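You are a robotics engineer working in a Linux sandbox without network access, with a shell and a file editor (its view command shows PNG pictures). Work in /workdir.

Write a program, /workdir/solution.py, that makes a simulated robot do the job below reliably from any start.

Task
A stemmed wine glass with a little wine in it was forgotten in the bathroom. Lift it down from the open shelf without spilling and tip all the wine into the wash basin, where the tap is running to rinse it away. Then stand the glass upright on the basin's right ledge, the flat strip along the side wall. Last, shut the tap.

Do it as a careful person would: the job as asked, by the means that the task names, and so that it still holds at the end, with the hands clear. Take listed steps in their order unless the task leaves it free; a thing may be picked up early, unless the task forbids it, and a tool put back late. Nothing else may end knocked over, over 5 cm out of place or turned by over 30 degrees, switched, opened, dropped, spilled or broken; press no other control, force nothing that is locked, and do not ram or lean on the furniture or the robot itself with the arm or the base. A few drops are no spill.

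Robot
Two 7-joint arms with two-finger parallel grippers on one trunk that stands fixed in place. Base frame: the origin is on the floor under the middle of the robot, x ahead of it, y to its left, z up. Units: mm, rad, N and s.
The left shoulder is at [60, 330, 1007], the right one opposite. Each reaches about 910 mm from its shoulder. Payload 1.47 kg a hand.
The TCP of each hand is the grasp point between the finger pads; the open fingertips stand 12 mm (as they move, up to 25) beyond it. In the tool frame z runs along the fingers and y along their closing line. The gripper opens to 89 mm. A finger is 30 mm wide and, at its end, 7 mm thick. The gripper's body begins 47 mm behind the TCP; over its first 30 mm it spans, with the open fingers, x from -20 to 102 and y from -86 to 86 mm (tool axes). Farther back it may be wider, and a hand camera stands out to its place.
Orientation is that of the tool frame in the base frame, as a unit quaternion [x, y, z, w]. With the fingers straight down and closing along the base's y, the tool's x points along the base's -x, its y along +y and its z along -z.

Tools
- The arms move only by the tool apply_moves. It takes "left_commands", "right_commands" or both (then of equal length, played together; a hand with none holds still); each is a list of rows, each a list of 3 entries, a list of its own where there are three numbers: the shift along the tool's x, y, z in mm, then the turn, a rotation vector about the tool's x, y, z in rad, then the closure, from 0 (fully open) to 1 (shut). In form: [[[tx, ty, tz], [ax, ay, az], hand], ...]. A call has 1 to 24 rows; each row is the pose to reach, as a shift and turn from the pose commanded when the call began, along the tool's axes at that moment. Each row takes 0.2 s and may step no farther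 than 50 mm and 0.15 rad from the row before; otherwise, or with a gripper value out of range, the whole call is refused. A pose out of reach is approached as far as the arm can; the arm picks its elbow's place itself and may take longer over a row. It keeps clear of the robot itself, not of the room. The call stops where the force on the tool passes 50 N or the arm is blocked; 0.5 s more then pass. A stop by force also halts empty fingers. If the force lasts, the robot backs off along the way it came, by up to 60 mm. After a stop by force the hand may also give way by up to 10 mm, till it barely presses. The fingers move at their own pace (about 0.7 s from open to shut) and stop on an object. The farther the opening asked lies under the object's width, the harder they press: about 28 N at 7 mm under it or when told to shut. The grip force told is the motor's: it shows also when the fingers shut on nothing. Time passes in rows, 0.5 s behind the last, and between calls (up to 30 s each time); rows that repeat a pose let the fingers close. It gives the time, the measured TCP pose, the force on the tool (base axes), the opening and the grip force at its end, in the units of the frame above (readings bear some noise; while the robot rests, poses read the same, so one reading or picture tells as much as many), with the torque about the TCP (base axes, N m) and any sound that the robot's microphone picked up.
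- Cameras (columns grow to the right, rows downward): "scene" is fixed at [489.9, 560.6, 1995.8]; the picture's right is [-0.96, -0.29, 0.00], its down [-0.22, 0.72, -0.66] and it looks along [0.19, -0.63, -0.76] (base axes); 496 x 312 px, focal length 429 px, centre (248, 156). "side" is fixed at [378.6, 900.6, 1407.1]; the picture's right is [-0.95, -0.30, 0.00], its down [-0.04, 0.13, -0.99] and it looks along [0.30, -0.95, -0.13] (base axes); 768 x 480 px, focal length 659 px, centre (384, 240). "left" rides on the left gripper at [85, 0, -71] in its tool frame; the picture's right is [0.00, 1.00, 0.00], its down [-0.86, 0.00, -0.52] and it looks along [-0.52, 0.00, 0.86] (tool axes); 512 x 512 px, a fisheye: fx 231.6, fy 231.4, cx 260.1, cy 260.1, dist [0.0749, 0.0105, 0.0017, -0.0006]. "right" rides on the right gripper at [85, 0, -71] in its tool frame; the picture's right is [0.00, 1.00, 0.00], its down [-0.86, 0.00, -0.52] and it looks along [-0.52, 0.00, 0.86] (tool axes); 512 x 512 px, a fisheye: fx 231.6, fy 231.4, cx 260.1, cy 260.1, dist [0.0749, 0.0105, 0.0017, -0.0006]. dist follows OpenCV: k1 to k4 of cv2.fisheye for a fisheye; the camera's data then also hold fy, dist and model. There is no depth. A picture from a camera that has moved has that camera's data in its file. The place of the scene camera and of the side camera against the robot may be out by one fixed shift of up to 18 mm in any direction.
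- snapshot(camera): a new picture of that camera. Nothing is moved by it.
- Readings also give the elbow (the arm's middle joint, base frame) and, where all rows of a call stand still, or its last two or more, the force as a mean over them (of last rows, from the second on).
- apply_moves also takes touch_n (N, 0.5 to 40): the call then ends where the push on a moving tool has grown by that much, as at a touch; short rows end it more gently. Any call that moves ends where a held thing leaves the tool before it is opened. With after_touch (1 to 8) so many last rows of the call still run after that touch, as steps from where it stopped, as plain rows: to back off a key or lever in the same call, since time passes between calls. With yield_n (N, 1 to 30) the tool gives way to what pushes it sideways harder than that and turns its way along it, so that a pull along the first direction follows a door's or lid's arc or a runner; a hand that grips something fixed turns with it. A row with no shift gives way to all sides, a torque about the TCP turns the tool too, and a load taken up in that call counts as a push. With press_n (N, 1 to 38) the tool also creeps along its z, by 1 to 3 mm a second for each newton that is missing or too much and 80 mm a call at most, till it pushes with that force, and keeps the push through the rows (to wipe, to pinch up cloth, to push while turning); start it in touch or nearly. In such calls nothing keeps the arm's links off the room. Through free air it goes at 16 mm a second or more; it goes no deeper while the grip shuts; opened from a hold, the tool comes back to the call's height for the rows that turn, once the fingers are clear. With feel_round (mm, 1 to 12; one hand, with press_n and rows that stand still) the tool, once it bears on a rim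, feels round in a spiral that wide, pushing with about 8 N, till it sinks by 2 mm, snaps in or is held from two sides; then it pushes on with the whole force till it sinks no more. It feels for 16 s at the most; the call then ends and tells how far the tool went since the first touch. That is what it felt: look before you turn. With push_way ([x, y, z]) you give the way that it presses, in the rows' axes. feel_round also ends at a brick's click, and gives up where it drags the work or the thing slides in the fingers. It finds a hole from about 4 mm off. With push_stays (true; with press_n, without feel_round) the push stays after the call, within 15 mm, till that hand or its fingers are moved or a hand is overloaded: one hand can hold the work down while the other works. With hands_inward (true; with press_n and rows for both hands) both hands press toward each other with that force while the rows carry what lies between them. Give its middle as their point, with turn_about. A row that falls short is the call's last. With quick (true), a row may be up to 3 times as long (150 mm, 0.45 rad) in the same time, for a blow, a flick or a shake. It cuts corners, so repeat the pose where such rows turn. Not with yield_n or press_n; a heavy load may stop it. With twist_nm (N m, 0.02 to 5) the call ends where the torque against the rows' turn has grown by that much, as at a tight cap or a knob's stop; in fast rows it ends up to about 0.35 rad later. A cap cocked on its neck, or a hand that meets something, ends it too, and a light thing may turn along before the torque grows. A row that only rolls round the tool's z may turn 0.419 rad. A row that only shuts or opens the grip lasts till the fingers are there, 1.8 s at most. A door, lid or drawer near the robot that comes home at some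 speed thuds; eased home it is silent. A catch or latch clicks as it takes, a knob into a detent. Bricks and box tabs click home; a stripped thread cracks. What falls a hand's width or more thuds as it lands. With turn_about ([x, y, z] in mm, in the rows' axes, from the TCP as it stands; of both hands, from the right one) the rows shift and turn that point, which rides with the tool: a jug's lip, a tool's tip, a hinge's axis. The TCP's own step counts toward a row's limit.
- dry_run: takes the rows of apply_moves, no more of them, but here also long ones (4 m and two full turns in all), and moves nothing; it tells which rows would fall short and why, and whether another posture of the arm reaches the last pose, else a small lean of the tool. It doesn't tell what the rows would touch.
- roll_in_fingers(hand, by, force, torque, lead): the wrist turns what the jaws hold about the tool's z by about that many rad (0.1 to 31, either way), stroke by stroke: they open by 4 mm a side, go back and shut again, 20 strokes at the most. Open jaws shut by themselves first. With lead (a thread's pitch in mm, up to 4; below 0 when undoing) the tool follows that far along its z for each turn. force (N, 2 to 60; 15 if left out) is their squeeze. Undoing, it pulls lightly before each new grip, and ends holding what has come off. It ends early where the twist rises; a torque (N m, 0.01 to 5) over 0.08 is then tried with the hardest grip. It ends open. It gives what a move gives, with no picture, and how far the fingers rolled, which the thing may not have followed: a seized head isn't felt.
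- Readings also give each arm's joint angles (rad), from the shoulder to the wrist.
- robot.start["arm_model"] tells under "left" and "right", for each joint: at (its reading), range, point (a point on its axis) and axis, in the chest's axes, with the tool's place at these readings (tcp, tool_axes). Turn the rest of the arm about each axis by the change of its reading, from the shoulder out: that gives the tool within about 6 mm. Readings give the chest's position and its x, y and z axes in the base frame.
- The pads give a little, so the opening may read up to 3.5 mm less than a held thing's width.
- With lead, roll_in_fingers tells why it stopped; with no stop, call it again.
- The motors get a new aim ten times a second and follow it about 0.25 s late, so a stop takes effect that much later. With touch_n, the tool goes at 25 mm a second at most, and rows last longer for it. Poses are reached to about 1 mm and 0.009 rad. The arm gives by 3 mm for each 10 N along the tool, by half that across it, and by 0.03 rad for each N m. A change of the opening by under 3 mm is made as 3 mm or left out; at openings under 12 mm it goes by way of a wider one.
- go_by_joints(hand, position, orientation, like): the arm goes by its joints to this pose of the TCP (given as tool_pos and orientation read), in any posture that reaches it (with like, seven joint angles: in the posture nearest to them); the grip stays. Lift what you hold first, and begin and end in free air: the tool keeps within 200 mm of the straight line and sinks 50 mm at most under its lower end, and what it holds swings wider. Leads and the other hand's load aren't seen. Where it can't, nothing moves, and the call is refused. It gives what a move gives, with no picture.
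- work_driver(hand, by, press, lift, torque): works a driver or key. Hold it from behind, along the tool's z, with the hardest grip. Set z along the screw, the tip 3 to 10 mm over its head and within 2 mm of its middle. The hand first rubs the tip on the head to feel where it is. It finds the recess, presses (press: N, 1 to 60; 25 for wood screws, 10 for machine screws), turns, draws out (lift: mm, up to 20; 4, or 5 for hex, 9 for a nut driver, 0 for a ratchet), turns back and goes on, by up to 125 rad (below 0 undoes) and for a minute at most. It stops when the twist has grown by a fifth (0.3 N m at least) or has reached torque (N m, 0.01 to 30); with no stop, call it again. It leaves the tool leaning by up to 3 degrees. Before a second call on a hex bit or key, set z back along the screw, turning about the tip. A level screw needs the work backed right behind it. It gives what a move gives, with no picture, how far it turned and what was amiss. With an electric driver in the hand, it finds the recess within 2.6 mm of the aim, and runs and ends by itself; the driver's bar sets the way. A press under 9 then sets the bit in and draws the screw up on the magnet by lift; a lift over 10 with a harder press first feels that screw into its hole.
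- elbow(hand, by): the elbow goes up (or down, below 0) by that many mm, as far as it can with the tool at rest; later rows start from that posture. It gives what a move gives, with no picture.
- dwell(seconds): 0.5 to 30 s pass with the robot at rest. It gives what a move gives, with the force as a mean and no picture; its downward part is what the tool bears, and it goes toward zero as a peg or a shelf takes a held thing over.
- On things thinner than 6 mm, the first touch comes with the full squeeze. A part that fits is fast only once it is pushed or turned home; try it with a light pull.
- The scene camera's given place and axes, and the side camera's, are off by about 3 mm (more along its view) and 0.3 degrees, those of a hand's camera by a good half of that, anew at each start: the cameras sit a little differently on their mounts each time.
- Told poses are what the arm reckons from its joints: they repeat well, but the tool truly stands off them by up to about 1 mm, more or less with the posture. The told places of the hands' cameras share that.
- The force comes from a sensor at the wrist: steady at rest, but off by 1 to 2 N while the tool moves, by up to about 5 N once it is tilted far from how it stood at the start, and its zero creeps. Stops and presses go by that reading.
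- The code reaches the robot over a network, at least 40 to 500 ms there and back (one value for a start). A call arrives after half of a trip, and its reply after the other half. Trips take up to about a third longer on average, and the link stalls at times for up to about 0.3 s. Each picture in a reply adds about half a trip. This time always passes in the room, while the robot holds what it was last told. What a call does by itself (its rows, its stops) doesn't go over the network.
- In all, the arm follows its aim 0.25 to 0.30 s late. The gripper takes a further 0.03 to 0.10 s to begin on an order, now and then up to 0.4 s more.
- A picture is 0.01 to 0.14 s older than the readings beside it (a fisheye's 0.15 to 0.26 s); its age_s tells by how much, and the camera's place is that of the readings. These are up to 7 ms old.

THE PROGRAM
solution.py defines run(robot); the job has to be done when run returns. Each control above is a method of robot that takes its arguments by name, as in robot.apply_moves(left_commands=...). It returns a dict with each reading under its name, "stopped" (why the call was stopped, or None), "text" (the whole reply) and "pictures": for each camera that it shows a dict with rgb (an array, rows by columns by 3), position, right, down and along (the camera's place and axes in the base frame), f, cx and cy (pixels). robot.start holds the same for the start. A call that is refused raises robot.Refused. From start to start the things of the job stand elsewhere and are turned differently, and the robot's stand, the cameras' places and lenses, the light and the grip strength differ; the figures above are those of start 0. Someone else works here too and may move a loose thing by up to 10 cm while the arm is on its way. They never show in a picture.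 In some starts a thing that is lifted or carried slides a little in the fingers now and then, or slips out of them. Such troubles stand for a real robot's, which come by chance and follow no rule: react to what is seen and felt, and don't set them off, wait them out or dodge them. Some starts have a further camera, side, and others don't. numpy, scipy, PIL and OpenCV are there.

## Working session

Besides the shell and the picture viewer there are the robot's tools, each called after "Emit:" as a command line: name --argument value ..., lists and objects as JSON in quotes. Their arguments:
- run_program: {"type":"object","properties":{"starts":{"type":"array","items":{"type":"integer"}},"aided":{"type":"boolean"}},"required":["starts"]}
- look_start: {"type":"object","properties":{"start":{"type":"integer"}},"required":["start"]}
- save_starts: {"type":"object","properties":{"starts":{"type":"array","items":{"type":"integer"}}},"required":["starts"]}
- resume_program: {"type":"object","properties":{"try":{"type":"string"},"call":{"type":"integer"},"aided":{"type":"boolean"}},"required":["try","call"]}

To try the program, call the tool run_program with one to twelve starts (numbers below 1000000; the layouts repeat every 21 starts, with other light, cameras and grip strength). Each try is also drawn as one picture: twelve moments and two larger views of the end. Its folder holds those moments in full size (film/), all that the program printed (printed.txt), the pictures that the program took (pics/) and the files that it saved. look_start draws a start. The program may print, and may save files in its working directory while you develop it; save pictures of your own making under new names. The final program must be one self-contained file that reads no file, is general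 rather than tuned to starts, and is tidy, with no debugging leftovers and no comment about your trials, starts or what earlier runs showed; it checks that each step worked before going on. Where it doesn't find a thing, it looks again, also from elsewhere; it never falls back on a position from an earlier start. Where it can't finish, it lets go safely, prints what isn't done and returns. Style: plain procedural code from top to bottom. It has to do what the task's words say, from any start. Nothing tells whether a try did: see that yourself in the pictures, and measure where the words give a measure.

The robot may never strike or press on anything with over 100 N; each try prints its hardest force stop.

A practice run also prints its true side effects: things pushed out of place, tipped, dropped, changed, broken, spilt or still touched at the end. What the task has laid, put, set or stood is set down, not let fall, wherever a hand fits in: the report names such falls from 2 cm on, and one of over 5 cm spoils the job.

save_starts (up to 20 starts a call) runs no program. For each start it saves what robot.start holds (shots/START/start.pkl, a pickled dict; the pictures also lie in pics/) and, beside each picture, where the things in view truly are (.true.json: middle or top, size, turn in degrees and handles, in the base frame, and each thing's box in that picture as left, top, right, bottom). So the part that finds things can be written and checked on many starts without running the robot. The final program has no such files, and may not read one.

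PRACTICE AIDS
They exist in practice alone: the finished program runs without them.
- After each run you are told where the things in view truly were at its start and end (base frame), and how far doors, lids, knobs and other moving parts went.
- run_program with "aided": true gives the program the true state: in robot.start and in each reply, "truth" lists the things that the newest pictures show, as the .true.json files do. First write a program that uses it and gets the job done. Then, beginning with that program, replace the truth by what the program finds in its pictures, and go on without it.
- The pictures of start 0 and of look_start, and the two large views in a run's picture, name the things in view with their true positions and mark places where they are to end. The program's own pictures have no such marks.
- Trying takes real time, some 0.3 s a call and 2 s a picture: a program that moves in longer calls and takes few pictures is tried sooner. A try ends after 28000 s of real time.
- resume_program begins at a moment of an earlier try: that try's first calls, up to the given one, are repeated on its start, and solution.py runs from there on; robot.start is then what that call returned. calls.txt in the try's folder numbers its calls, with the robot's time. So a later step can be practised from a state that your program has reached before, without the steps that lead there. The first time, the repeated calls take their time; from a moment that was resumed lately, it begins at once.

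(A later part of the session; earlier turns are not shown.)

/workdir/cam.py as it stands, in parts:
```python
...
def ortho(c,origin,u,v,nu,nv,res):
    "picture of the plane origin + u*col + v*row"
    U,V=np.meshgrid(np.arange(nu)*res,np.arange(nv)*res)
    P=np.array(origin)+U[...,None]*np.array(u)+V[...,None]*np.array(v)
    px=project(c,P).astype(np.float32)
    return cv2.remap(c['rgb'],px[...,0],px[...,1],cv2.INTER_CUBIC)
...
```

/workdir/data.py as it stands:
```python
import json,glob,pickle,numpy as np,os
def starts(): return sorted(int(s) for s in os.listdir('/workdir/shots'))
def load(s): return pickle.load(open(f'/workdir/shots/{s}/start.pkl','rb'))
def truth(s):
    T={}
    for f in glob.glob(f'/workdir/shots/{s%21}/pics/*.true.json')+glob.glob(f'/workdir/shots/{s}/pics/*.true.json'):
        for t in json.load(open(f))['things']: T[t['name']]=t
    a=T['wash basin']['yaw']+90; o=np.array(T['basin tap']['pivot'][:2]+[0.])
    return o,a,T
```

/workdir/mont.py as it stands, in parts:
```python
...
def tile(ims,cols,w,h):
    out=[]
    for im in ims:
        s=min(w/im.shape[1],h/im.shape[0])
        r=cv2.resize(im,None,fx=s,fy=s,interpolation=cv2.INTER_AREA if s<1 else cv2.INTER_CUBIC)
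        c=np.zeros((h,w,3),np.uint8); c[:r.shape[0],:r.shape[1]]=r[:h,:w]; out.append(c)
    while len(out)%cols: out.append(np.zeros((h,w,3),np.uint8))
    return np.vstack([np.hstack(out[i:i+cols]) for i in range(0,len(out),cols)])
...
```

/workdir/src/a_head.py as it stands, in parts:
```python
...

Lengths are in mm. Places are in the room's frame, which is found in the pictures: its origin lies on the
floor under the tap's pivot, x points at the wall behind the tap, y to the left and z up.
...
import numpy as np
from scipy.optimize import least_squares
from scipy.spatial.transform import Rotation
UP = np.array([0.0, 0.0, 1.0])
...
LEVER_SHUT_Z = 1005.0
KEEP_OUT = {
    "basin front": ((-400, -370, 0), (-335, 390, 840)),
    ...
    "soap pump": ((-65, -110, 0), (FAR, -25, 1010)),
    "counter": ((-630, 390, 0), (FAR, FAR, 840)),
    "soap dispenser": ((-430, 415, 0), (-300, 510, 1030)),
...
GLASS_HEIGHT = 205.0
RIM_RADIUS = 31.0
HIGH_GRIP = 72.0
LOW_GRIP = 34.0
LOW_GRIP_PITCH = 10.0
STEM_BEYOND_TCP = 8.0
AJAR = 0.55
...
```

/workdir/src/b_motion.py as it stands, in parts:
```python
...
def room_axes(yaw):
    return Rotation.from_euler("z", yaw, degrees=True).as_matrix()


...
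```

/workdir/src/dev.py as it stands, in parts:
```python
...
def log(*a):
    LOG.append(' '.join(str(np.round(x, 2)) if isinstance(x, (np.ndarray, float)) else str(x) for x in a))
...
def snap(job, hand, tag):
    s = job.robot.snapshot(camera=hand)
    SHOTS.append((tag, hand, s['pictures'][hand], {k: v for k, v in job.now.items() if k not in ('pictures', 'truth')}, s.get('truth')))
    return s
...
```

View /workdir/v/a.png

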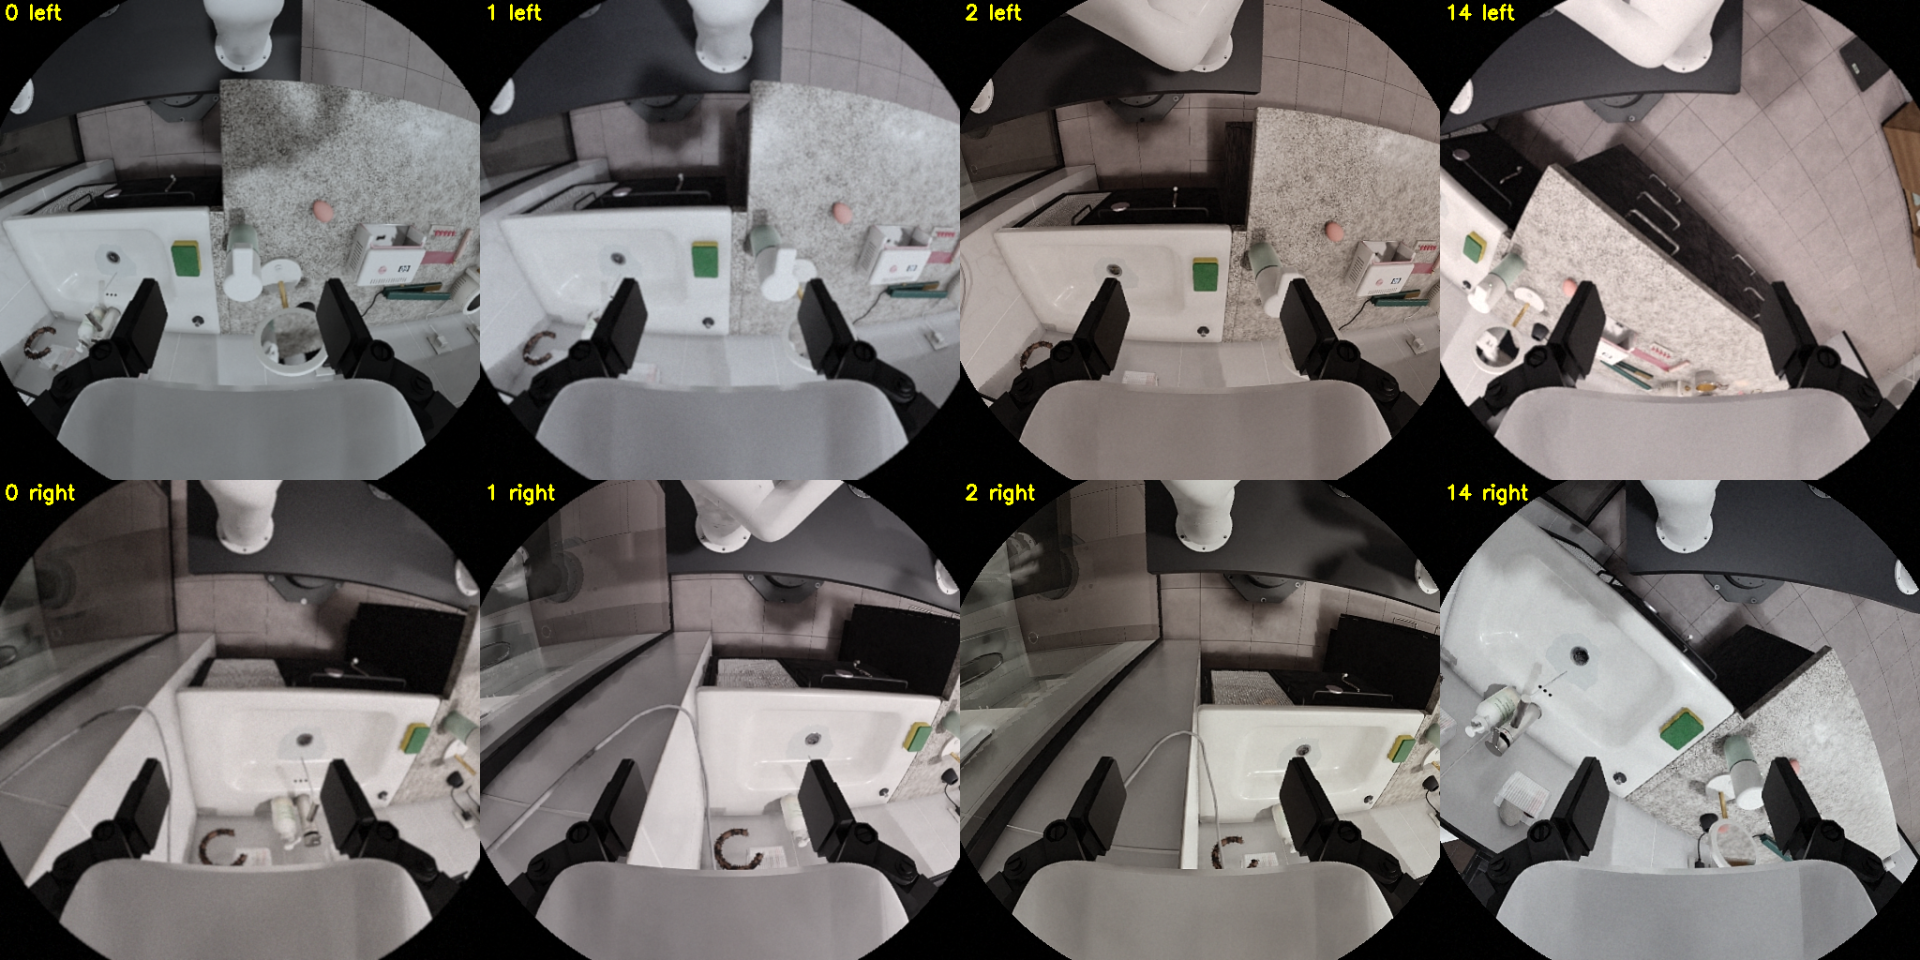

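```bash
cd /workdir; cat > t.py <<'E'
import data,cv2,numpy as np
from cam import *
from scipy.spatial.transform import Rotation as Rot
out=[]
for c,ss in(('left',[0,7,10,11,12,20,21,28,31,32,33]),('right',[14,35,56,77,98,119,140,161,182,203])):
    acc=[]
    for s in ss:
        o,a,T=data.truth(s); R=Rot.from_euler('z',a,degrees=True).as_matrix(); p=data.load(s)['pictures'][c]
        acc.append(ortho(p,o+R@[100,700,838],R@[0,-1,0],R@[-1,0,0],1100,800,1.0).astype(float))
    im=np.mean(acc,0)[:,:,::-1].astype(np.uint8).copy()
    for k in range(-400,701,50): cv2.line(im,(700-k,0),(700-k,8),(0,255,255)); cv2.putText(im,str(k),(688-k,20),0,0.35,(0,140,255))
    for k in range(-700,101,50): cv2.line(im,(0,100-k),(8,100-k),(0,255,255)); cv2.putText(im,str(k),(9,103-k),0,0.35,(0,140,255))
    out.append(im)
cv2.imwrite('v/a.png',cv2.resize(np.hstack(out),None,fx=.85,fy=.85,interpolation=cv2.INTER_AREA))
import collections
print(collections.Counter((round(data.load(s)['pictures']['left']['f']),round(data.load(s)['pictures']['left']['cx'])) for s in data.starts()).most_common(6))
E
python3 t.py
```

```text
[((232, 260), 60)]
```

View /workdir/v/a.png

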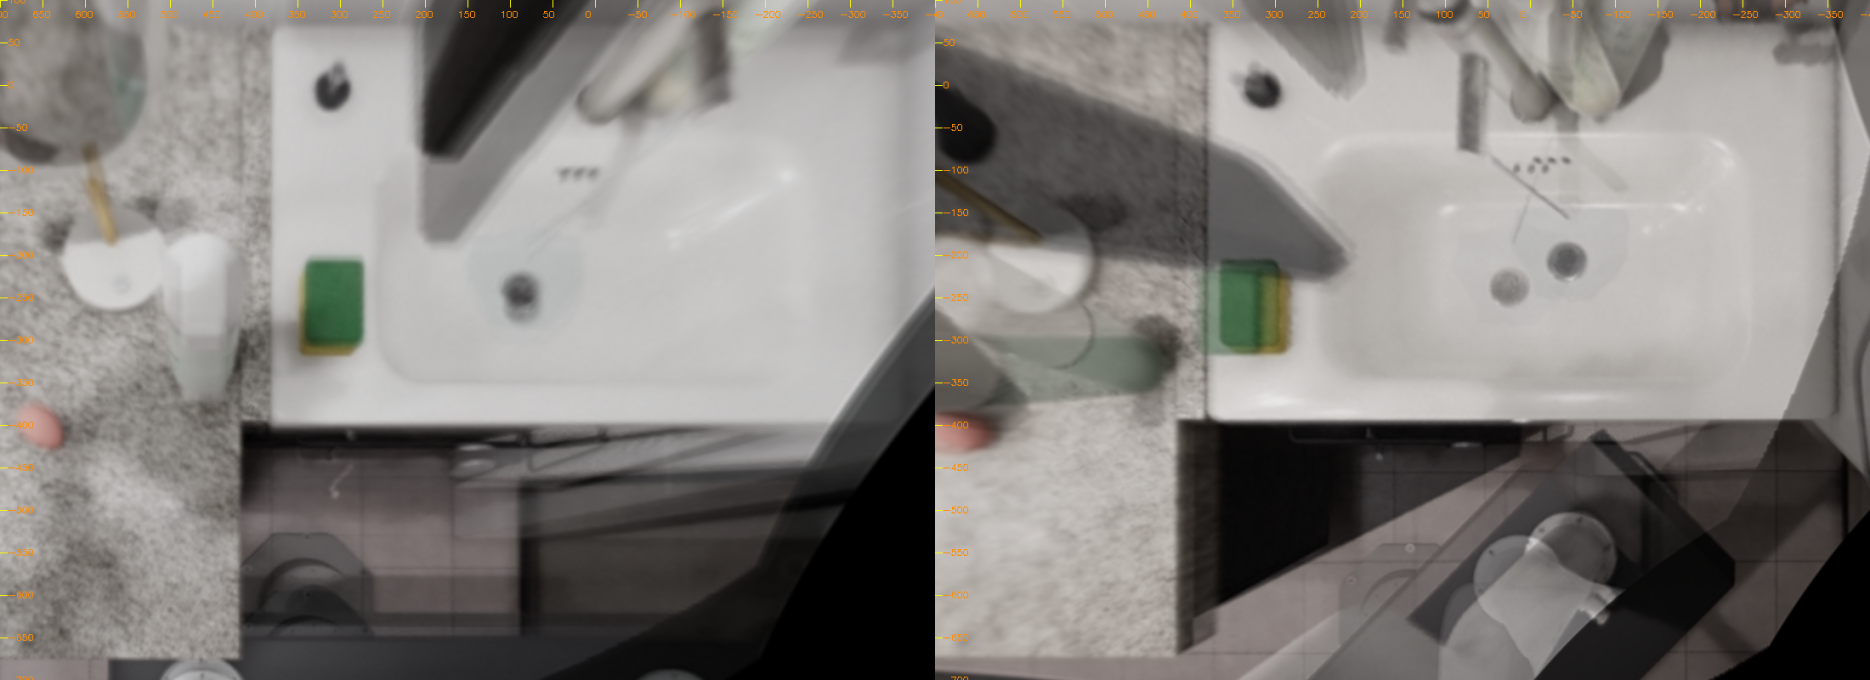

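```bash
cd /workdir; cat > src/c1_room.py <<'E'
# ---------------------------------------------------------------- pictures

def as_view(picture):
    """A picture with its camera's data, and its brightness on a scale where equal contrasts are equal steps."""
    grey = picture["rgb"].astype(np.float32).mean(2)
    axes = np.stack([picture["right"], picture["down"], picture["along"]], 1).astype(float)
    return SimpleNamespace(place=np.array(picture["position"], float), axes=axes, lens=picture, rgb=picture["rgb"],
                           grey=np.log(cv2.GaussianBlur(grey, (0, 0), 0.7) + 20.0))


def take_view(job, hand):
    return as_view(snap(job, hand, 'view')["pictures"][hand])


def pixels(view, points):
    """Columns and rows at which a hand's fisheye camera shows these points."""
    x, y, z = np.moveaxis((points - view.place) @ view.axes, -1, 0)
    aside = np.hypot(x, y) + 1e-9
    angle = np.arctan2(aside, z)
    bend = angle * np.polyval([*view.lens["dist"][::-1], 1.0], np.minimum(angle, 1.3) ** 2) / aside
    return view.lens["cx"] + view.lens["f"] * bend * x, view.lens["cy"] + view.lens["fy"] * bend * y


def sample(view, layer, points):
    """The layer's values at these points; NaN outside the lens's circle and where the gripper's body is."""
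    columns, rows = pixels(view, points)
    values = map_coordinates(layer, [rows, columns], order=1, cval=np.nan)
    across, down = (columns - view.lens["cx"]) / view.lens["f"], (rows - view.lens["cy"]) / view.lens["fy"]
    return np.where((np.hypot(across, down) < 1.15) & (down < 0.62), values, np.nan)


# ---------------------------------------------------------------- finding the room

def room_edges():
    """Points on the edges that mark the wash place, and at each the way to the brighter side."""
    points, normals = [], []
    for first, last, normal in EDGE_LINES:
        points.append(np.linspace(first, last, 16))
        normals.append(np.tile(normal, (16, 1)))
    angles = np.linspace(0.0, 2.0 * np.pi, 12, endpoint=False)
    outward = np.stack([np.cos(angles), np.sin(angles), 0.0 * angles], 1)
    for centre, radius in DARK_DISCS:
        points.append(centre + radius * outward)
        normals.append(outward)
    return np.concatenate(points), np.concatenate(normals).astype(float)


def edge_contrast(views, points, normals, reach):
    """How much of the edges shows in the views, from -1 to 1, judged this far to either side of them."""
    steps = [sample(v, v.grey, points + reach * normals) - sample(v, v.grey, points - reach * normals) for v in views]
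    return np.nan_to_num(np.tanh(np.array(steps) / 0.4)).mean((0, -1))


def fit_room(views, origin, yaw):
    """Draw a guess of the room's place onto the edges nearest to it; gives the origin, the yaw and the contrast."""
    points, normals = room_edges()
    for reach in (24.0, 10.0, 6.0):
        axes = room_axes(yaw)
        offsets = np.arange(-reach, reach + 0.1, 0.5)
        across = origin + (points[:, None] + offsets[:, None] * normals[:, None]) @ axes.T
        ahead = 2.5 * (normals @ axes.T)[:, None]
        steps = np.concatenate([sample(v, v.grey, across + ahead) - sample(v, v.grey, across - ahead) for v in views])
        steps = np.nan_to_num(steps)
        shown = steps.max(1) > 0.15
        if shown.sum() < 20:
            break
        p, n = np.tile(points, (len(views), 1))[shown], np.tile(normals, (len(views), 1))[shown]
        slopes = np.stack([n[:, 0], n[:, 1], np.radians(p[:, 0] * n[:, 1] - p[:, 1] * n[:, 0])], 1)
        found = offsets[steps.argmax(1)][shown]
        change = least_squares(lambda c: slopes @ c - found, np.zeros(3), loss="soft_l1", f_scale=1.5).x
        origin, yaw = origin + axes @ [change[0], change[1], 0.0], yaw + change[2]
    axes = room_axes(yaw)
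    return origin, yaw, edge_contrast(views, origin + points @ axes.T, normals @ axes.T, 6.0)


def search_room(views):
    """Try every place and turn of the wash place within the arms' reach, and refine the likeliest ones."""
    points, normals = room_edges()
    origins = np.array([(x, y, 0.0) for x in range(200, 1100, 20) for y in range(-1000, 800, 20)])
    origins = origins[np.abs(np.linalg.norm(origins, axis=1) - 870.0) < 200.0]
    guesses = []
    for yaw in np.arange(-72.0, 73.0, 3.0):
        axes = room_axes(yaw)
        facing = origins[np.abs((origins @ axes)[:, 1]) < 450.0]
        contrast = edge_contrast(views, facing[:, None] + points[::2] @ axes.T, normals[::2] @ axes.T, 18.0)
        guesses += [(contrast[k], facing[k], yaw) for k in np.argsort(-contrast)[:4]]
    guesses.sort(key=lambda guess: -guess[0])
    return max((fit_room(views, origin, yaw) for _, origin, yaw in guesses[:12]), key=lambda fit: fit[2])


E
python3 - <<'E'
s=open('/workdir/src/a_head.py').read()
s=s.replace("from scipy.optimize","from scipy.ndimage import map_coordinates\nfrom scipy.optimize")
s=s.replace('''KEEP_OUT = {''','''EDGE_LINES = (
    ((-395, -330, 828), (-395, 360, 828), (1, 0, 0)),  # front of the basin
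    ((-660, 416, 838), (-420, 416, 838), (0, 1, 0)),  # side of the counter
    ((-672, 440, 838), (-672, 760, 838), (1, 0, 0)),  # front of the counter
)
DARK_DISCS = (((-190, 0, 745), 20.0), ((-5, 312, 848), 20.0))  # the drain and the knob of its plug
KEEP_OUT = {''')
s=s.replace('"counter": ((-630, 390, 0)','"counter": ((-680, 390, 0)')
open('/workdir/src/a_head.py','w').write(s)
E
cat > mk.sh <<'E'
#!/bin/sh
# mk.sh aid|sight : dev build
cd /workdir; cat src/a_head.py src/dev.py src/b_motion.py src/c[0-9]_*.py src/c_$1.py src/d_job.py > ${2:-solution.py}
E
./mk.sh aid; cat > cal.py <<'E'
import data,numpy as np,solution as S
from scipy.optimize import least_squares
from multiprocessing import Pool
def obs(s):
    o,a,T=data.truth(s); R=S.room_axes(a); P,N=S.room_edges(); out=[]
    for c in('left','right'):
        v=S.as_view(data.load(s)['pictures'][c]); off=np.arange(-18,18.1,.5); ac=o+(P[:,None]+off[:,None]*N[:,None])@R.T; ah=2.5*(N@R.T)[:,None]
        st=np.nan_to_num(S.sample(v,v.grey,ac+ah)-S.sample(v,v.grey,ac-ah)); cam=R.T@(v.place-o)
        for i in range(len(P)):
            if st[i].max()>.15: out.append((i,off[st[i].argmax()],st[i].max(),*((cam-P[i])[:2]/(cam-P[i])[2]),c=='right',s%21))
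    return out
if __name__=='__main__':
    O=np.array(sum(Pool(2).map(obs,data.starts()),[])); P,N=S.room_edges(); idx=O[:,0].astype(int)
    nl=len(S.EDGE_LINES); groups=[range(16*k,16*k+16) for k in range(nl)]+[range(16*nl+12*k,16*nl+12*k+12) for k in range(len(S.DARK_DISCS))]
    for gi,g in enumerate(groups):
        m=np.isin(idx,g); n=N[idx[m]]; dz=-(O[m,3]*n[:,0]+O[m,4]*n[:,1])
        A=np.c_[np.ones(m.sum()),dz] if gi<nl else np.c_[np.ones(m.sum()),dz,n[:,:2]]
        x=least_squares(lambda c:A@c-O[m,1],np.zeros(A.shape[1]),loss='cauchy',f_scale=2).x; r=O[m,1]-A@x
        print(gi,'n',m.sum(),'along normal,dz,(dx,dy)',x.round(1),'mad',np.median(abs(r)).round(1),'step',np.median(O[m,2]).round(2),[(c,l,np.median(O[m,1][k]).round(1)) for c in(0,1) for l in(0,1,2,14) for k in [(O[m,5]==c)&(O[m,6]==l)] if k.any()])
E
export OMP_NUM_THREADS=1; python3 cal.py | sed 's/np.float64//g'
```

```text
0 n 1611 along normal,dz,(dx,dy) [ -4.2 -18.6] mad 2.3 step 0.86 [(0, 0, (-10.5)), (0, 1, (-12.0)), (0, 2, (-13.5)), (0, 14, (-18.0)), (1, 0, (-10.2)), (1, 1, (-10.5)), (1, 2, (-13.8)), (1, 14, (-2.5))]
1 n 1575 along normal,dz,(dx,dy) [ 0.5 -3.6] mad 2.3 step 0.57 [(0, 0, (1.0)), (0, 1, (-1.2)), (0, 2, (0.0)), (0, 14, (0.0)), (1, 0, (-5.0)), (1, 1, (-6.5)), (1, 2, (-2.0)), (1, 14, (-2.0))]
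2 n 795 along normal,dz,(dx,dy) [-2.7 -3.6] mad 2.1 step 0.39 [(0, 0, (-2.5)), (0, 1, (-2.0)), (0, 2, (-1.2)), (0, 14, (-5.8)), (1, 14, (0.2))]
3 n 1269 along normal,dz,(dx,dy) [  0.6 -14.7   3.4   0. ] mad 3.0 step 0.31 [(0, 0, (-2.8)), (0, 1, (-1.8)), (0, 2, (-1.2)), (1, 0, (0.8)), (1, 1, (0.8)), (1, 2, (-2.5)), (1, 14, (1.5))]
4 n 1213 along normal,dz,(dx,dy) [-1.8 -4.2 -5.1 -0.5] mad 3.1 step 0.32 [(0, 0, (-0.8)), (0, 1, (0.0)), (0, 2, (0.0)), (0, 14, (-0.5)), (1, 0, (-2.5)), (1, 1, (-1.5)), (1, 2, (-4.5)), (1, 14, (-1.2))]
```

```bash
cd /workdir; python3 - <<'E'
s=open('/workdir/src/a_head.py').read()
s=s.replace("((-395, -330, 828), (-395, 360, 828), (1, 0, 0))","((-399, -330, 809), (-399, 360, 809), (1, 0, 0))")
s=s.replace("((-660, 416, 838), (-420, 416, 838)","((-660, 416, 834), (-420, 416, 834)").replace("((-672, 440, 838), (-672, 760, 838)","((-674, 440, 835), (-674, 760, 835)")
s=s.replace("(((-190, 0, 745), 20.0), ((-5, 312, 848), 20.0))","(((-187, 0, 730), 20.5), ((-10, 312, 844), 18.5))")
open('/workdir/src/a_head.py','w').write(s)
E
sed -i 's/ahead = 2.5 \* /ahead = 4.0 * /' src/c1_room.py; sed -i 's/ah=2.5/ah=4/' cal.py; ./mk.sh aid; cat > evr.py <<'E'
import data,numpy as np,solution as S,time,sys
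from multiprocessing import Pool
def ev(s):
    o,a,T=data.truth(s); d=data.load(s); V=[S.as_view(d['pictures'][c]) for c in sys.argv[1].split(',')]; t=time.time(); o2,a2,c=S.search_room(V)
    e=lambda p:(S.room_axes(a).T@(o2+S.room_axes(a2)@p-o)-p)[:2]
    return [s,*e(np.array([-180,-305,0])),*e(np.array([-79,0,0])),a2-a,c,time.time()-t]
if __name__=='__main__':
    E=np.array(Pool(2).map(ev,data.starts())); np.set_printoptions(suppress=True,precision=2,linewidth=150)
    print('mean',E.mean(0)[1:]);print('std',E.std(0)[1:]);print('min',E.min(0)[1:]);print('max',E.max(0)[1:]); print(E[np.argsort(-np.abs(E[:,1:5]).max(1))[:6]])
E
export OMP_NUM_THREADS=1; python3 cal.py | sed 's/np.float64//g'; python3 evr.py left,right
```

```text
0 n 1744 along normal,dz,(dx,dy) [ 0.8 -3.6] mad 2.6 step 1.18 [(0, 0, (1.5)), (0, 1, (-1.0)), (0, 2, (-0.5)), (0, 14, (-5.8)), (1, 0, (-0.5)), (1, 1, (1.5)), (1, 2, (-0.5)), (1, 14, (-0.5))]
1 n 1589 along normal,dz,(dx,dy) [0.6 0.3] mad 2.4 step 0.75 [(0, 0, (1.0)), (0, 1, (-0.2)), (0, 2, (0.5)), (0, 14, (-1.5)), (1, 0, (0.5)), (1, 1, (0.0)), (1, 2, (3.8)), (1, 14, (1.8))]
2 n 938 along normal,dz,(dx,dy) [-1.6 -2.5] mad 2.9 step 0.4 [(0, 0, (-1.0)), (0, 1, (-0.2)), (0, 2, (1.0)), (0, 14, (-16.5)), (1, 14, (-1.0))]
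3 n 1281 along normal,dz,(dx,dy) [ 1.9 -0.6  1.  -0. ] mad 2.4 step 0.46 [(0, 0, (0.5)), (0, 1, (1.5)), (0, 2, (0.8)), (0, 14, (5.0)), (1, 0, (2.8)), (1, 1, (3.8)), (1, 2, (2.0)), (1, 14, (2.2))]
4 n 1394 along normal,dz,(dx,dy) [ 0.8 -1.4 -0.8 -0.6] mad 2.7 step 0.61 [(0, 0, (2.0)), (0, 1, (0.2)), (0, 2, (1.0)), (0, 14, (0.5)), (1, 0, (0.2)), (1, 1, (-0.8)), (1, 2, (1.2)), (1, 14, (1.0))]
mean [0.52 0.27 0.21 0.38 0.06 0.65 0.71]
std [2.27 2.04 1.94 2.14 0.15 0.04 0.16]
min [-3.61 -6.42 -3.42 -6.68 -0.23  0.59  0.55]
max [7.98 5.68 5.6  5.89 0.53 0.74 0.97]
[[ 98.     7.98   3.32   5.51   4.13   0.46   0.62   0.58]
 [203.     7.49   3.27   5.6    3.89   0.35   0.62   0.58]
 [182.    -3.12  -6.42  -2.35  -6.68  -0.15   0.73   0.56]
 [ 28.     1.41   5.68   0.79   5.89   0.12   0.59   0.89]
 [ 77.    -0.8    4.7   -1.4    4.9    0.11   0.73   0.92]
 [ 13.     0.99  -4.32   1.29  -4.42  -0.06   0.63   0.93]]
```

```bash
cd /workdir; cat > rs.py <<'E'
import glob,pickle,numpy as np
def runs(pat='00[89]'):
    for f in sorted(glob.glob(f'/workdir/runs/{pat}_start*/shots.pkl')):
        o,a,sh=pickle.load(open(f,'rb')); yield int(f.split('start')[1].split('/')[0]),o,a,sh
E
cat > t.py <<'E'
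import rs,cv2,numpy as np,solution as S
from cam import *
acc=[];one=[]
for s,o,a,sh in rs.runs():
    R=S.room_axes(a); p=sh[0][2]
    acc.append(ortho(p,o+R@[-42,520,1560],R@[0,-1,0],[0,0,-1],560,480,1.0).astype(float)); one.append(p['rgb'][:,:,::-1])
im=(255*(np.mean(acc,0)[:,:,::-1]/255)**.6).astype(np.uint8).copy(); im=cv2.resize(im,None,fx=2,fy=2,interpolation=cv2.INTER_CUBIC)
for k in range(-40,521,20): cv2.line(im,(2*(520-k),0),(2*(520-k),8),(0,255,255)); cv2.putText(im,str(k),(2*(520-k)-12,20),0,0.35,(0,140,255))
for k in range(1080,1561,20): cv2.line(im,(0,2*(1560-k)),(8,2*(1560-k)),(0,255,255)); cv2.putText(im,str(k),(9,2*(1560-k)+3),0,0.35,(0,140,255))
cv2.imwrite('v/a.png',np.hstack([im,np.vstack([cv2.resize(one[0],(480,480)),cv2.resize(one[2],(480,480))])]))
E
python3 t.py
```

```text
(no output)
```

View /workdir/v/a.png

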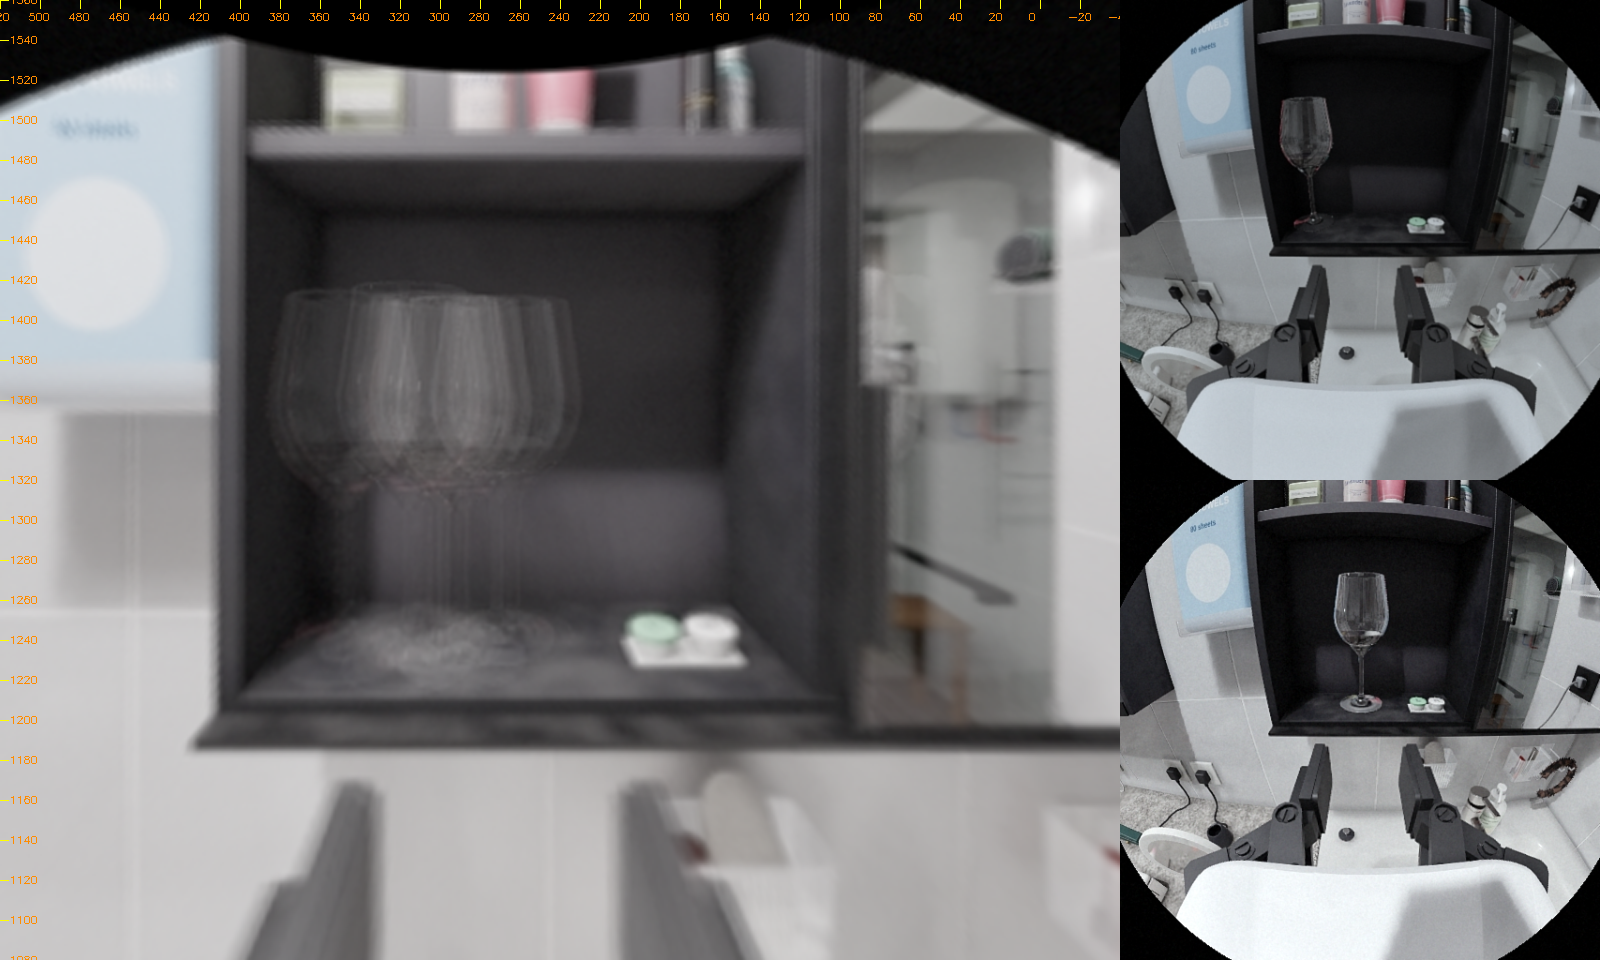

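```bash
cd /workdir; cat > t.py <<'E'
import rs,cv2,numpy as np,solution as S
H=np.array([86,90,94,98,104,110,118,126,135,144,155,165,175,185,195,205.]); R=np.array([4,7,13,19,26,31,35.5,38.3,40,40.5,40,38.8,37.3,35.4,33.2,31])
def contour(view,foot,h,r,sl,dr=0):
    d=view.place-foot; hc=d[2]; dist=np.hypot(*d[:2]); u=np.array([d[0],d[1],0])/dist; w=np.cross([0,0,1],u)
    c=(r+(hc-h)*sl)/dist; ok=abs(c)<.95; c=np.clip(c,-1,1); out=[]
    for sg in(1,-1):
        rad=c[:,None]*u+sg*np.sqrt(1-c*c)[:,None]*w; n=(rad-sl[:,None]*[0,0,1])/np.hypot(1,sl)[:,None]
        out.append((foot+h[:,None]*[0,0,1]+r[:,None]*rad,n))
    return out,ok
off=np.arange(-5,5.01,.25)
for it in range(3):
    h=H[1:-1]; r=R[1:-1]; sl=np.gradient(R,H)[1:-1]; res=[]
    for s,o,a,sh in rs.runs():
        for tag,hand,p,rd,t in sh[2:5]:
            v=S.as_view(p); g=[x for x in t if x['name']=='wine glass'][0]; foot=np.array([*g['centre'][:2],1211.])
            C,ok=contour(v,foot,h,r,sl); e=[]
            for P,N in C:
                ac=P[:,None]+off[:,None]*N[:,None]; st=np.nan_to_num(S.sample(v,v.grey,ac-.4*N[:,None])-S.sample(v,v.grey,ac+.4*N[:,None]))
                e.append(np.where(ok&(st.max(1)>.06),off[st.argmax(1)],np.nan))
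            res.append((e[0]+e[1])/2)
    res=np.array(res); m=np.nan_to_num(np.nanmedian(res,0)); print(m.round(1),(~np.isnan(res)).sum(0)); R[1:-1]+=m*np.hypot(1,sl)*.8
print(R.round(1))
ims=[]
for s,o,a,sh in list(rs.runs())[:2]:
  for tag,hand,p,rd,t in sh[2:5]:
    v=S.as_view(p); g=[x for x in t if x['name']=='wine glass'][0]; foot=np.array([*g['centre'][:2],1211.]); im=(255*(p['rgb'][:,:,::-1]/255)**.6).astype(np.uint8).copy()
    C,ok=contour(v,foot,H,R,np.gradient(R,H)); an=np.linspace(0,6.28,24); ring=np.c_[np.cos(an),np.sin(an),0*an]
    for P in [C[0][0][ok],C[1][0][ok],foot+31*ring+[0,0,205],foot+36*ring+[0,0,2]]:
        for x,y in zip(*S.pixels(v,P)): cv2.circle(im,(int(round(x)),int(round(y))),1,(0,255,0),-1)
    ims.append(im[:420])
cv2.imwrite('v/a.png',np.vstack([np.hstack(ims[:3]),np.hstack(ims[3:])]))
E
python3 t.py 2>&1 | grep -v Warn
```

```text
[-0.2 -1.1 -2.4 -3.4 -2.8 -2.5 -1.8 -0.9 -0.4 -1.1 -1.4 -1.6 -1.6 -0.6] [32 31 32 35 48 48 48 48 48 48 48 48 43 32]
[-0.6 -0.6 -0.9 -1.8 -1.4 -0.7 -0.4 -0.2 -0.1 -0.2 -0.3 -0.3 -0.3 -0.1] [48 31 32 36 48 48 48 48 48 48 48 48 44 32]
[-0.1 -0.4 -0.2 -0.1 -0.2 -0.1  0.   0.1  0.  -0.1 -0.1 -0.1 -0.1  0. ] [48 35 48 45 48 48 48 48 48 48 48 48 44 32]
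[ 4.   6.  10.2 14.4 20.  26.6 32.6 36.5 39.2 40.  38.9 37.4 35.7 33.8
 32.6 31. ]
```

View /workdir/v/a.png

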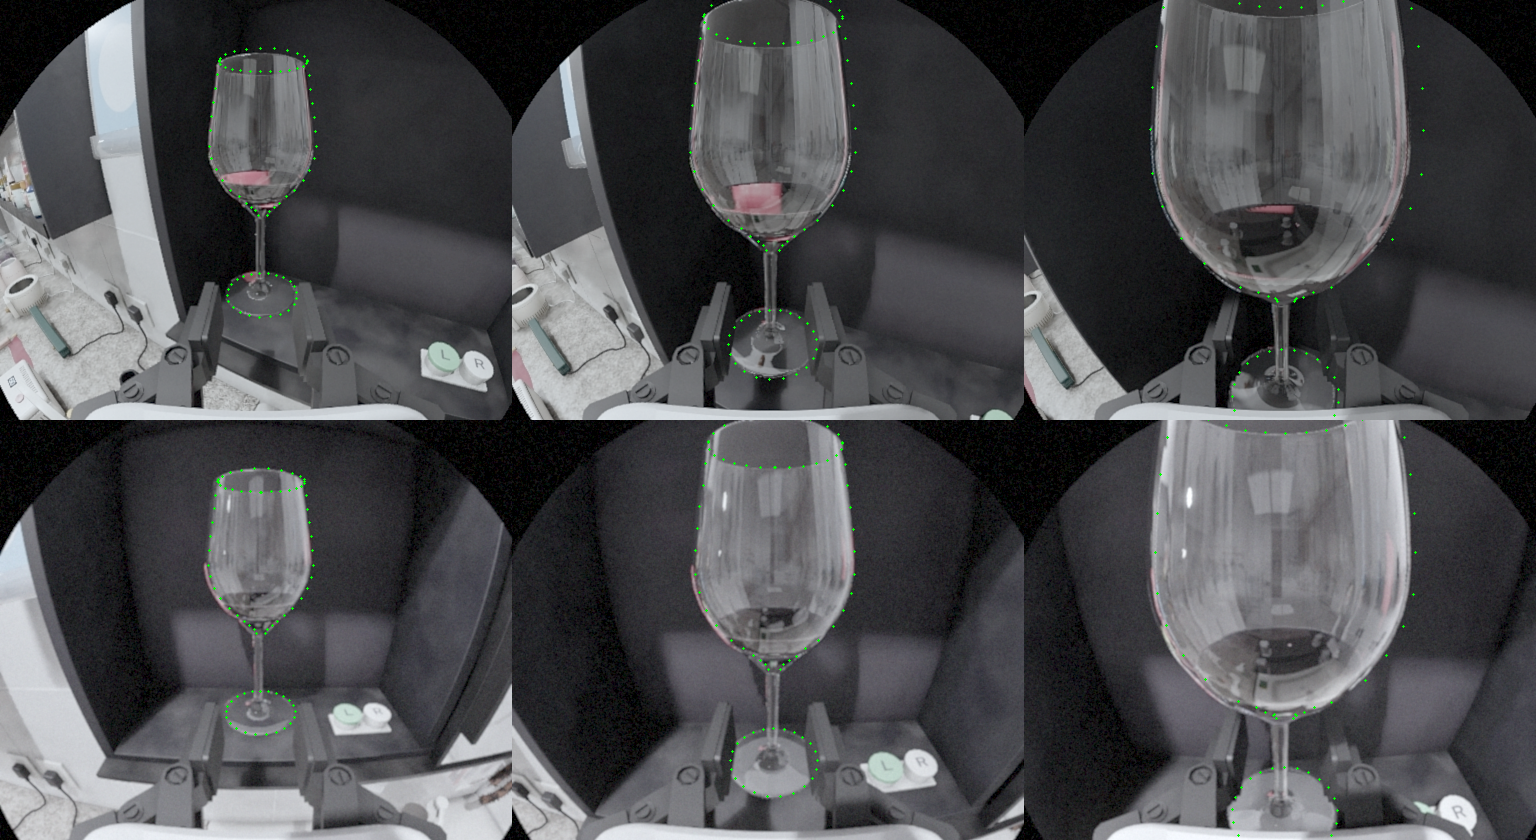

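```bash
cd /workdir; cat > src/c2_glass.py <<'E'
# ---------------------------------------------------------------- finding the glass

def glass_outline(view, feet, ups):
    """For each place of the foot and direction of the stem: points on the outline and the outward normals there."""
    heights = np.concatenate([np.linspace(50.0, 80.0, 4), np.linspace(92.0, 126.0, 18), np.linspace(131.0, 201.0, 15)])
    radii = np.interp(heights, *GLASS_PROFILE)
    slopes = (np.interp(heights + 3.0, *GLASS_PROFILE) - np.interp(heights - 3.0, *GLASS_PROFILE)) / 6.0
    to_camera = view.place - feet
    above = (to_camera * ups).sum(1, keepdims=True)
    to_camera = to_camera - above * ups
    distance = np.linalg.norm(to_camera, axis=1, keepdims=True)
    front, ups = (to_camera / distance)[:, None], ups[:, None]
    cosine = np.clip((radii + (above - heights) * slopes) / distance, -1.0, 1.0)[..., None]
    hidden = np.where(np.abs(cosine) < 1.0, 0.0, np.nan)
    points, normals = [], []
    for side in (1.0, -1.0):
        outward = cosine * front + side * np.sqrt(1.0 - cosine ** 2) * np.cross(ups, front)
        points.append(feet[:, None] + heights[:, None] * ups + radii[:, None] * outward + hidden)
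        normals.append((outward - slopes[:, None] * ups) / np.hypot(1.0, slopes)[:, None])
    return np.concatenate(points, 1), np.concatenate(normals, 1)


def edge_field(view, blur):
    """The picture's edges as complex numbers with twice their angle, so that light-dark equals dark-light."""
    slope = cv2.Sobel(view.grey, cv2.CV_32F, 1, 0) + 1j * cv2.Sobel(view.grey, cv2.CV_32F, 0, 1)
    field = slope ** 2 / (np.abs(slope) ** 2 + EDGE0 ** 2)
    return gaussian_filter(field, blur)


def outline_match(view, field, feet, ups, gap):
    """How well edges follow the outline, less how well they follow a line this far outside it."""
    points, normals = glass_outline(view, feet, ups)
    outside = points + gap * normals
    way = np.array(pixels(view, outside)) - np.array(pixels(view, points))
    way = np.exp(-2j * np.arctan2(way[1], way[0]))
    match = ((sample(view, field, points) - OUTW * sample(view, field, outside)) * way).real
    return np.nansum(match, 1) / np.maximum(np.isfinite(match).sum(1), 0.6 * match.shape[1])


def fit_glass(view, placing, centre, spread):
    """The numbers within centre +- spread for which placing() puts the glass best on the picture, and the match."""
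    chance = np.random.default_rng(0)
    centre, spread = np.array(centre, float), np.array(spread, float)
    pixel = np.linalg.norm(placing(centre[None])[0][0] + 140.0 * placing(centre[None])[1][0] - view.place) / view.lens["f"]
    trials = centre + spread * chance.uniform(-1.0, 1.0, (6000, len(centre)))
    for blur, scatter in ((2.5, 0.12), (1.8, 0.08), (1.2, 0.05), (0.8, 0.03), (0.8, 0.015), (0.8, 0.0)):
        match = outline_match(view, edge_field(view, blur), *placing(trials), pixel * (2.0 * blur + GAP0))
        best = trials[np.argsort(-match)[:30]]
        trials = np.repeat(best, 40, 0) + scatter * spread * chance.normal(size=(1200, len(centre)))
        trials = np.clip(np.concatenate([best, trials]), centre - spread, centre + spread)
    return best[0], match.max()


def standing_glass(job, view, centre, spread, level):
    """The place (x, y) of a glass that stands upright on this level, and the match."""
    def placing(places):
        feet = np.column_stack([places, np.full(len(places), level)])
        return job.origin + feet @ room_axes(job.yaw).T, np.tile(UP, (len(places), 1))
    return fit_glass(view, placing, centre, spread)


def held_glass(view, place, axes, expected, spread):
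    """Grip height, the stem's place along the tool's z, lean away from the hand (degrees), sideways; and the match."""
    def placing(grips):
        lean = np.radians(grips[:, 2])
        ups = np.column_stack([np.cos(lean), 0.0 * lean, np.sin(lean)])
        feet = np.column_stack([0.0 * lean, grips[:, 3], grips[:, 1]]) - grips[:, :1] * ups
        return place + feet @ axes.T, ups @ axes.T
    return fit_glass(view, placing, expected, spread)


E
python3 - <<'E'
s=open('/workdir/src/a_head.py').read()
s=s.replace("import map_coordinates","import gaussian_filter, map_coordinates")
s=s.replace('''RIM_RADIUS = 31.0
''','''RIM_RADIUS = 31.0
GLASS_PROFILE = ((14.0, 86.0, 90.0, 98.0, 104.0, 110.0, 118.0, 126.0, 135.0, 144.0, 155.0, 185.0, 205.0),
                 (4.0, 4.0, 6.0, 14.4, 20.2, 26.4, 32.6, 36.5, 39.2, 40.0, 38.9, 33.9, 31.0))
EDGE0, OUTW, GAP0 = 0.12, 0.7, 2.0
''')
open('/workdir/src/a_head.py','w').write(s)
E
./mk.sh aid; cat > evg.py <<'E'
import rs,numpy as np,solution as S,sys,time
from types import SimpleNamespace
from scipy.spatial.transform import Rotation as Rot
from multiprocessing import Pool
np.set_printoptions(suppress=True,precision=2,linewidth=170)
for kv in sys.argv[2:]: k,v=kv.split('='); setattr(S,k,float(v))
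def glass(t): return [x for x in t if x['name']=='wine glass'][0]
def shelf(x):
    s,o,a,sh=x; job=SimpleNamespace(origin=o,yaw=a); out=[]
    for k,(tag,hand,p,rd,t) in enumerate(sh[:5]):
        tr=(S.room_axes(a).T@(np.array(glass(t)['centre'])-o))[:2]; v=S.as_view(p); t0=time.time()
        e,m=S.standing_glass(job,v,*(((10,255),(45,115)) if k<2 else (tr+[4,-5],(20,20))),1211.); out.append([*(e-tr),m,time.time()-t0])
    return out
def true_grip(rd,hand,t):
    g=glass(t); p=np.array(rd[hand+'_tool_pos']); R=Rot.from_quat(rd[hand+'_orientation']).as_matrix(); c=R.T@(np.array(g['centre'])-p); h=R.T@(np.array(g['handles'][0])-p)
    lean=np.arctan2(c[2]-h[2],c[0]-h[0]); m=(c+h)/2
    return p,R,np.array([80.2-m[0]/np.cos(lean),m[2]-m[0]*np.tan(lean),np.degrees(lean),0])
TAGS=['lifted','out','over','upright','offer','taken','via','above']
def held(x):
    s,o,a,sh=x; out=[]
    for tg in TAGS:
        q=[y for y in sh if y[0]==tg]
        if not q: out.append([np.nan]*5); continue
        tag,hand,p,rd,t=q[0]; P,R,tr=true_grip(rd,hand,t); low=hand=='right' and s%21!=14
        e,m=S.held_glass(S.as_view(p),P,R,(45,8,-10,0) if low else (70,10,0,0),(25,14,10,4) if low else (14,14,10,4)); out.append([*(e-tr),m])
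    return out
if __name__=='__main__':
    D=list(rs.runs()); E=np.array(Pool(2).map(globals()[sys.argv[1]],D))
    for k in range(E.shape[1]): print((TAGS[k] if sys.argv[1]=='held' else str(k)).ljust(8),'mean',np.nanmean(E[:,k],0),'std',np.nanstd(E[:,k],0),'maxabs',np.nanmax(abs(E[:,k]),0)[:4],'min',np.nanmin(E[:,k],0)[-1 if sys.argv[1]=='held' else 2].round(2))
E
export OMP_NUM_THREADS=1; time python3 evg.py shelf; time python3 evg.py held
```

```text
0        mean [-10.61  -0.65   0.73   0.6 ] std [5.9  2.02 0.05 0.13] maxabs [22.67  4.19  0.8   0.83] min 0.62
1        mean [-8.37 -0.64  0.7   0.61] std [5.35 2.19 0.05 0.11] maxabs [18.95  3.95  0.77  0.75] min 0.56
2        mean [-4.2  -0.2   0.67  0.53] std [3.37 1.75 0.08 0.11] maxabs [8.87 3.3  0.78 0.72] min 0.52
3        mean [-1.45  0.23  0.63  0.54] std [2.37 1.34 0.09 0.12] maxabs [5.45 2.85 0.74 0.76] min 0.46
4        mean [-0.61  0.34  0.61  0.54] std [1.78 1.66 0.07 0.11] maxabs [3.24 3.43 0.73 0.75] min 0.46
lifted   mean [nan nan nan nan nan] std [nan nan nan nan nan] maxabs [nan nan nan nan] min nan
out      mean [ 0.57  1.13 -1.14 -0.3   0.69] std [2.15 4.66 3.02 1.54 0.03] maxabs [4.05 8.02 6.64 2.92] min 0.64
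over     mean [ 0.94  0.88 -0.51 -0.46  0.68] std [1.92 2.98 2.15 1.55 0.04] maxabs [3.75 6.23 4.44 3.23] min 0.63
upright  mean [ 0.8   0.49 -0.27 -0.39  0.64] std [2.05 3.25 2.47 1.63 0.05] maxabs [ 4.3  10.29  7.45  2.82] min 0.57
offer    mean [ 0.92 -2.46  1.22 -0.53  0.58] std [1.89 4.35 2.98 1.39 0.04] maxabs [3.63 9.87 5.53 3.02] min 0.51
taken    mean [ 4.12 -3.52  2.85 -0.24  0.61] std [1.76 3.02 1.01 0.83 0.05] maxabs [6.89 9.09 4.93 1.36] min 0.53
via      mean [ 3.33 -2.61  2.06 -0.33  0.56] std [1.56 3.77 2.05 0.83 0.05] maxabs [6.69 8.69 5.4  1.6 ] min 0.5
above    mean [ 3.48 -3.38  2.59 -0.1   0.54] std [2.56 5.14 2.52 0.9  0.06] maxabs [ 9.78 13.97  6.66  1.57] min 0.44
real	0m25.312s
user	0m43.753s
sys	0m3.134s
/workdir/evg.py:29: RuntimeWarning: Mean of empty slice
  for k in range(E.shape[1]): print((TAGS[k] if sys.argv[1]=='held' else str(k)).ljust(8),'mean',np.nanmean(E[:,k],0),'std',np.nanstd(E[:,k],0),'maxabs',np.nanmax(abs(E[:,k]),0)[:4],'min',np.nanmin(E[:,k],0)[-1 if sys.argv[1]=='held' else 2].round(2))
numpy/lib/_nanfunctions_impl.py:2015: RuntimeWarning: Degrees of freedom <= 0 for slice.
  var = nanvar(a, axis=axis, dtype=dtype, out=out, ddof=ddof,
/workdir/evg.py:29: RuntimeWarning: All-NaN slice encountered
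  for k in range(E.shape[1]): print((TAGS[k] if sys.argv[1]=='held' else str(k)).ljust(8),'mean',np.nanmean(E[:,k],0),'std',np.nanstd(E[:,k],0),'maxabs',np.nanmax(abs(E[:,k]),0)[:4],'min',np.nanmin(E[:,k],0)[-1 if sys.argv[1]=='held' else 2].round(2))

real	0m36.618s
user	1m4.704s
sys	0m3.489s
```

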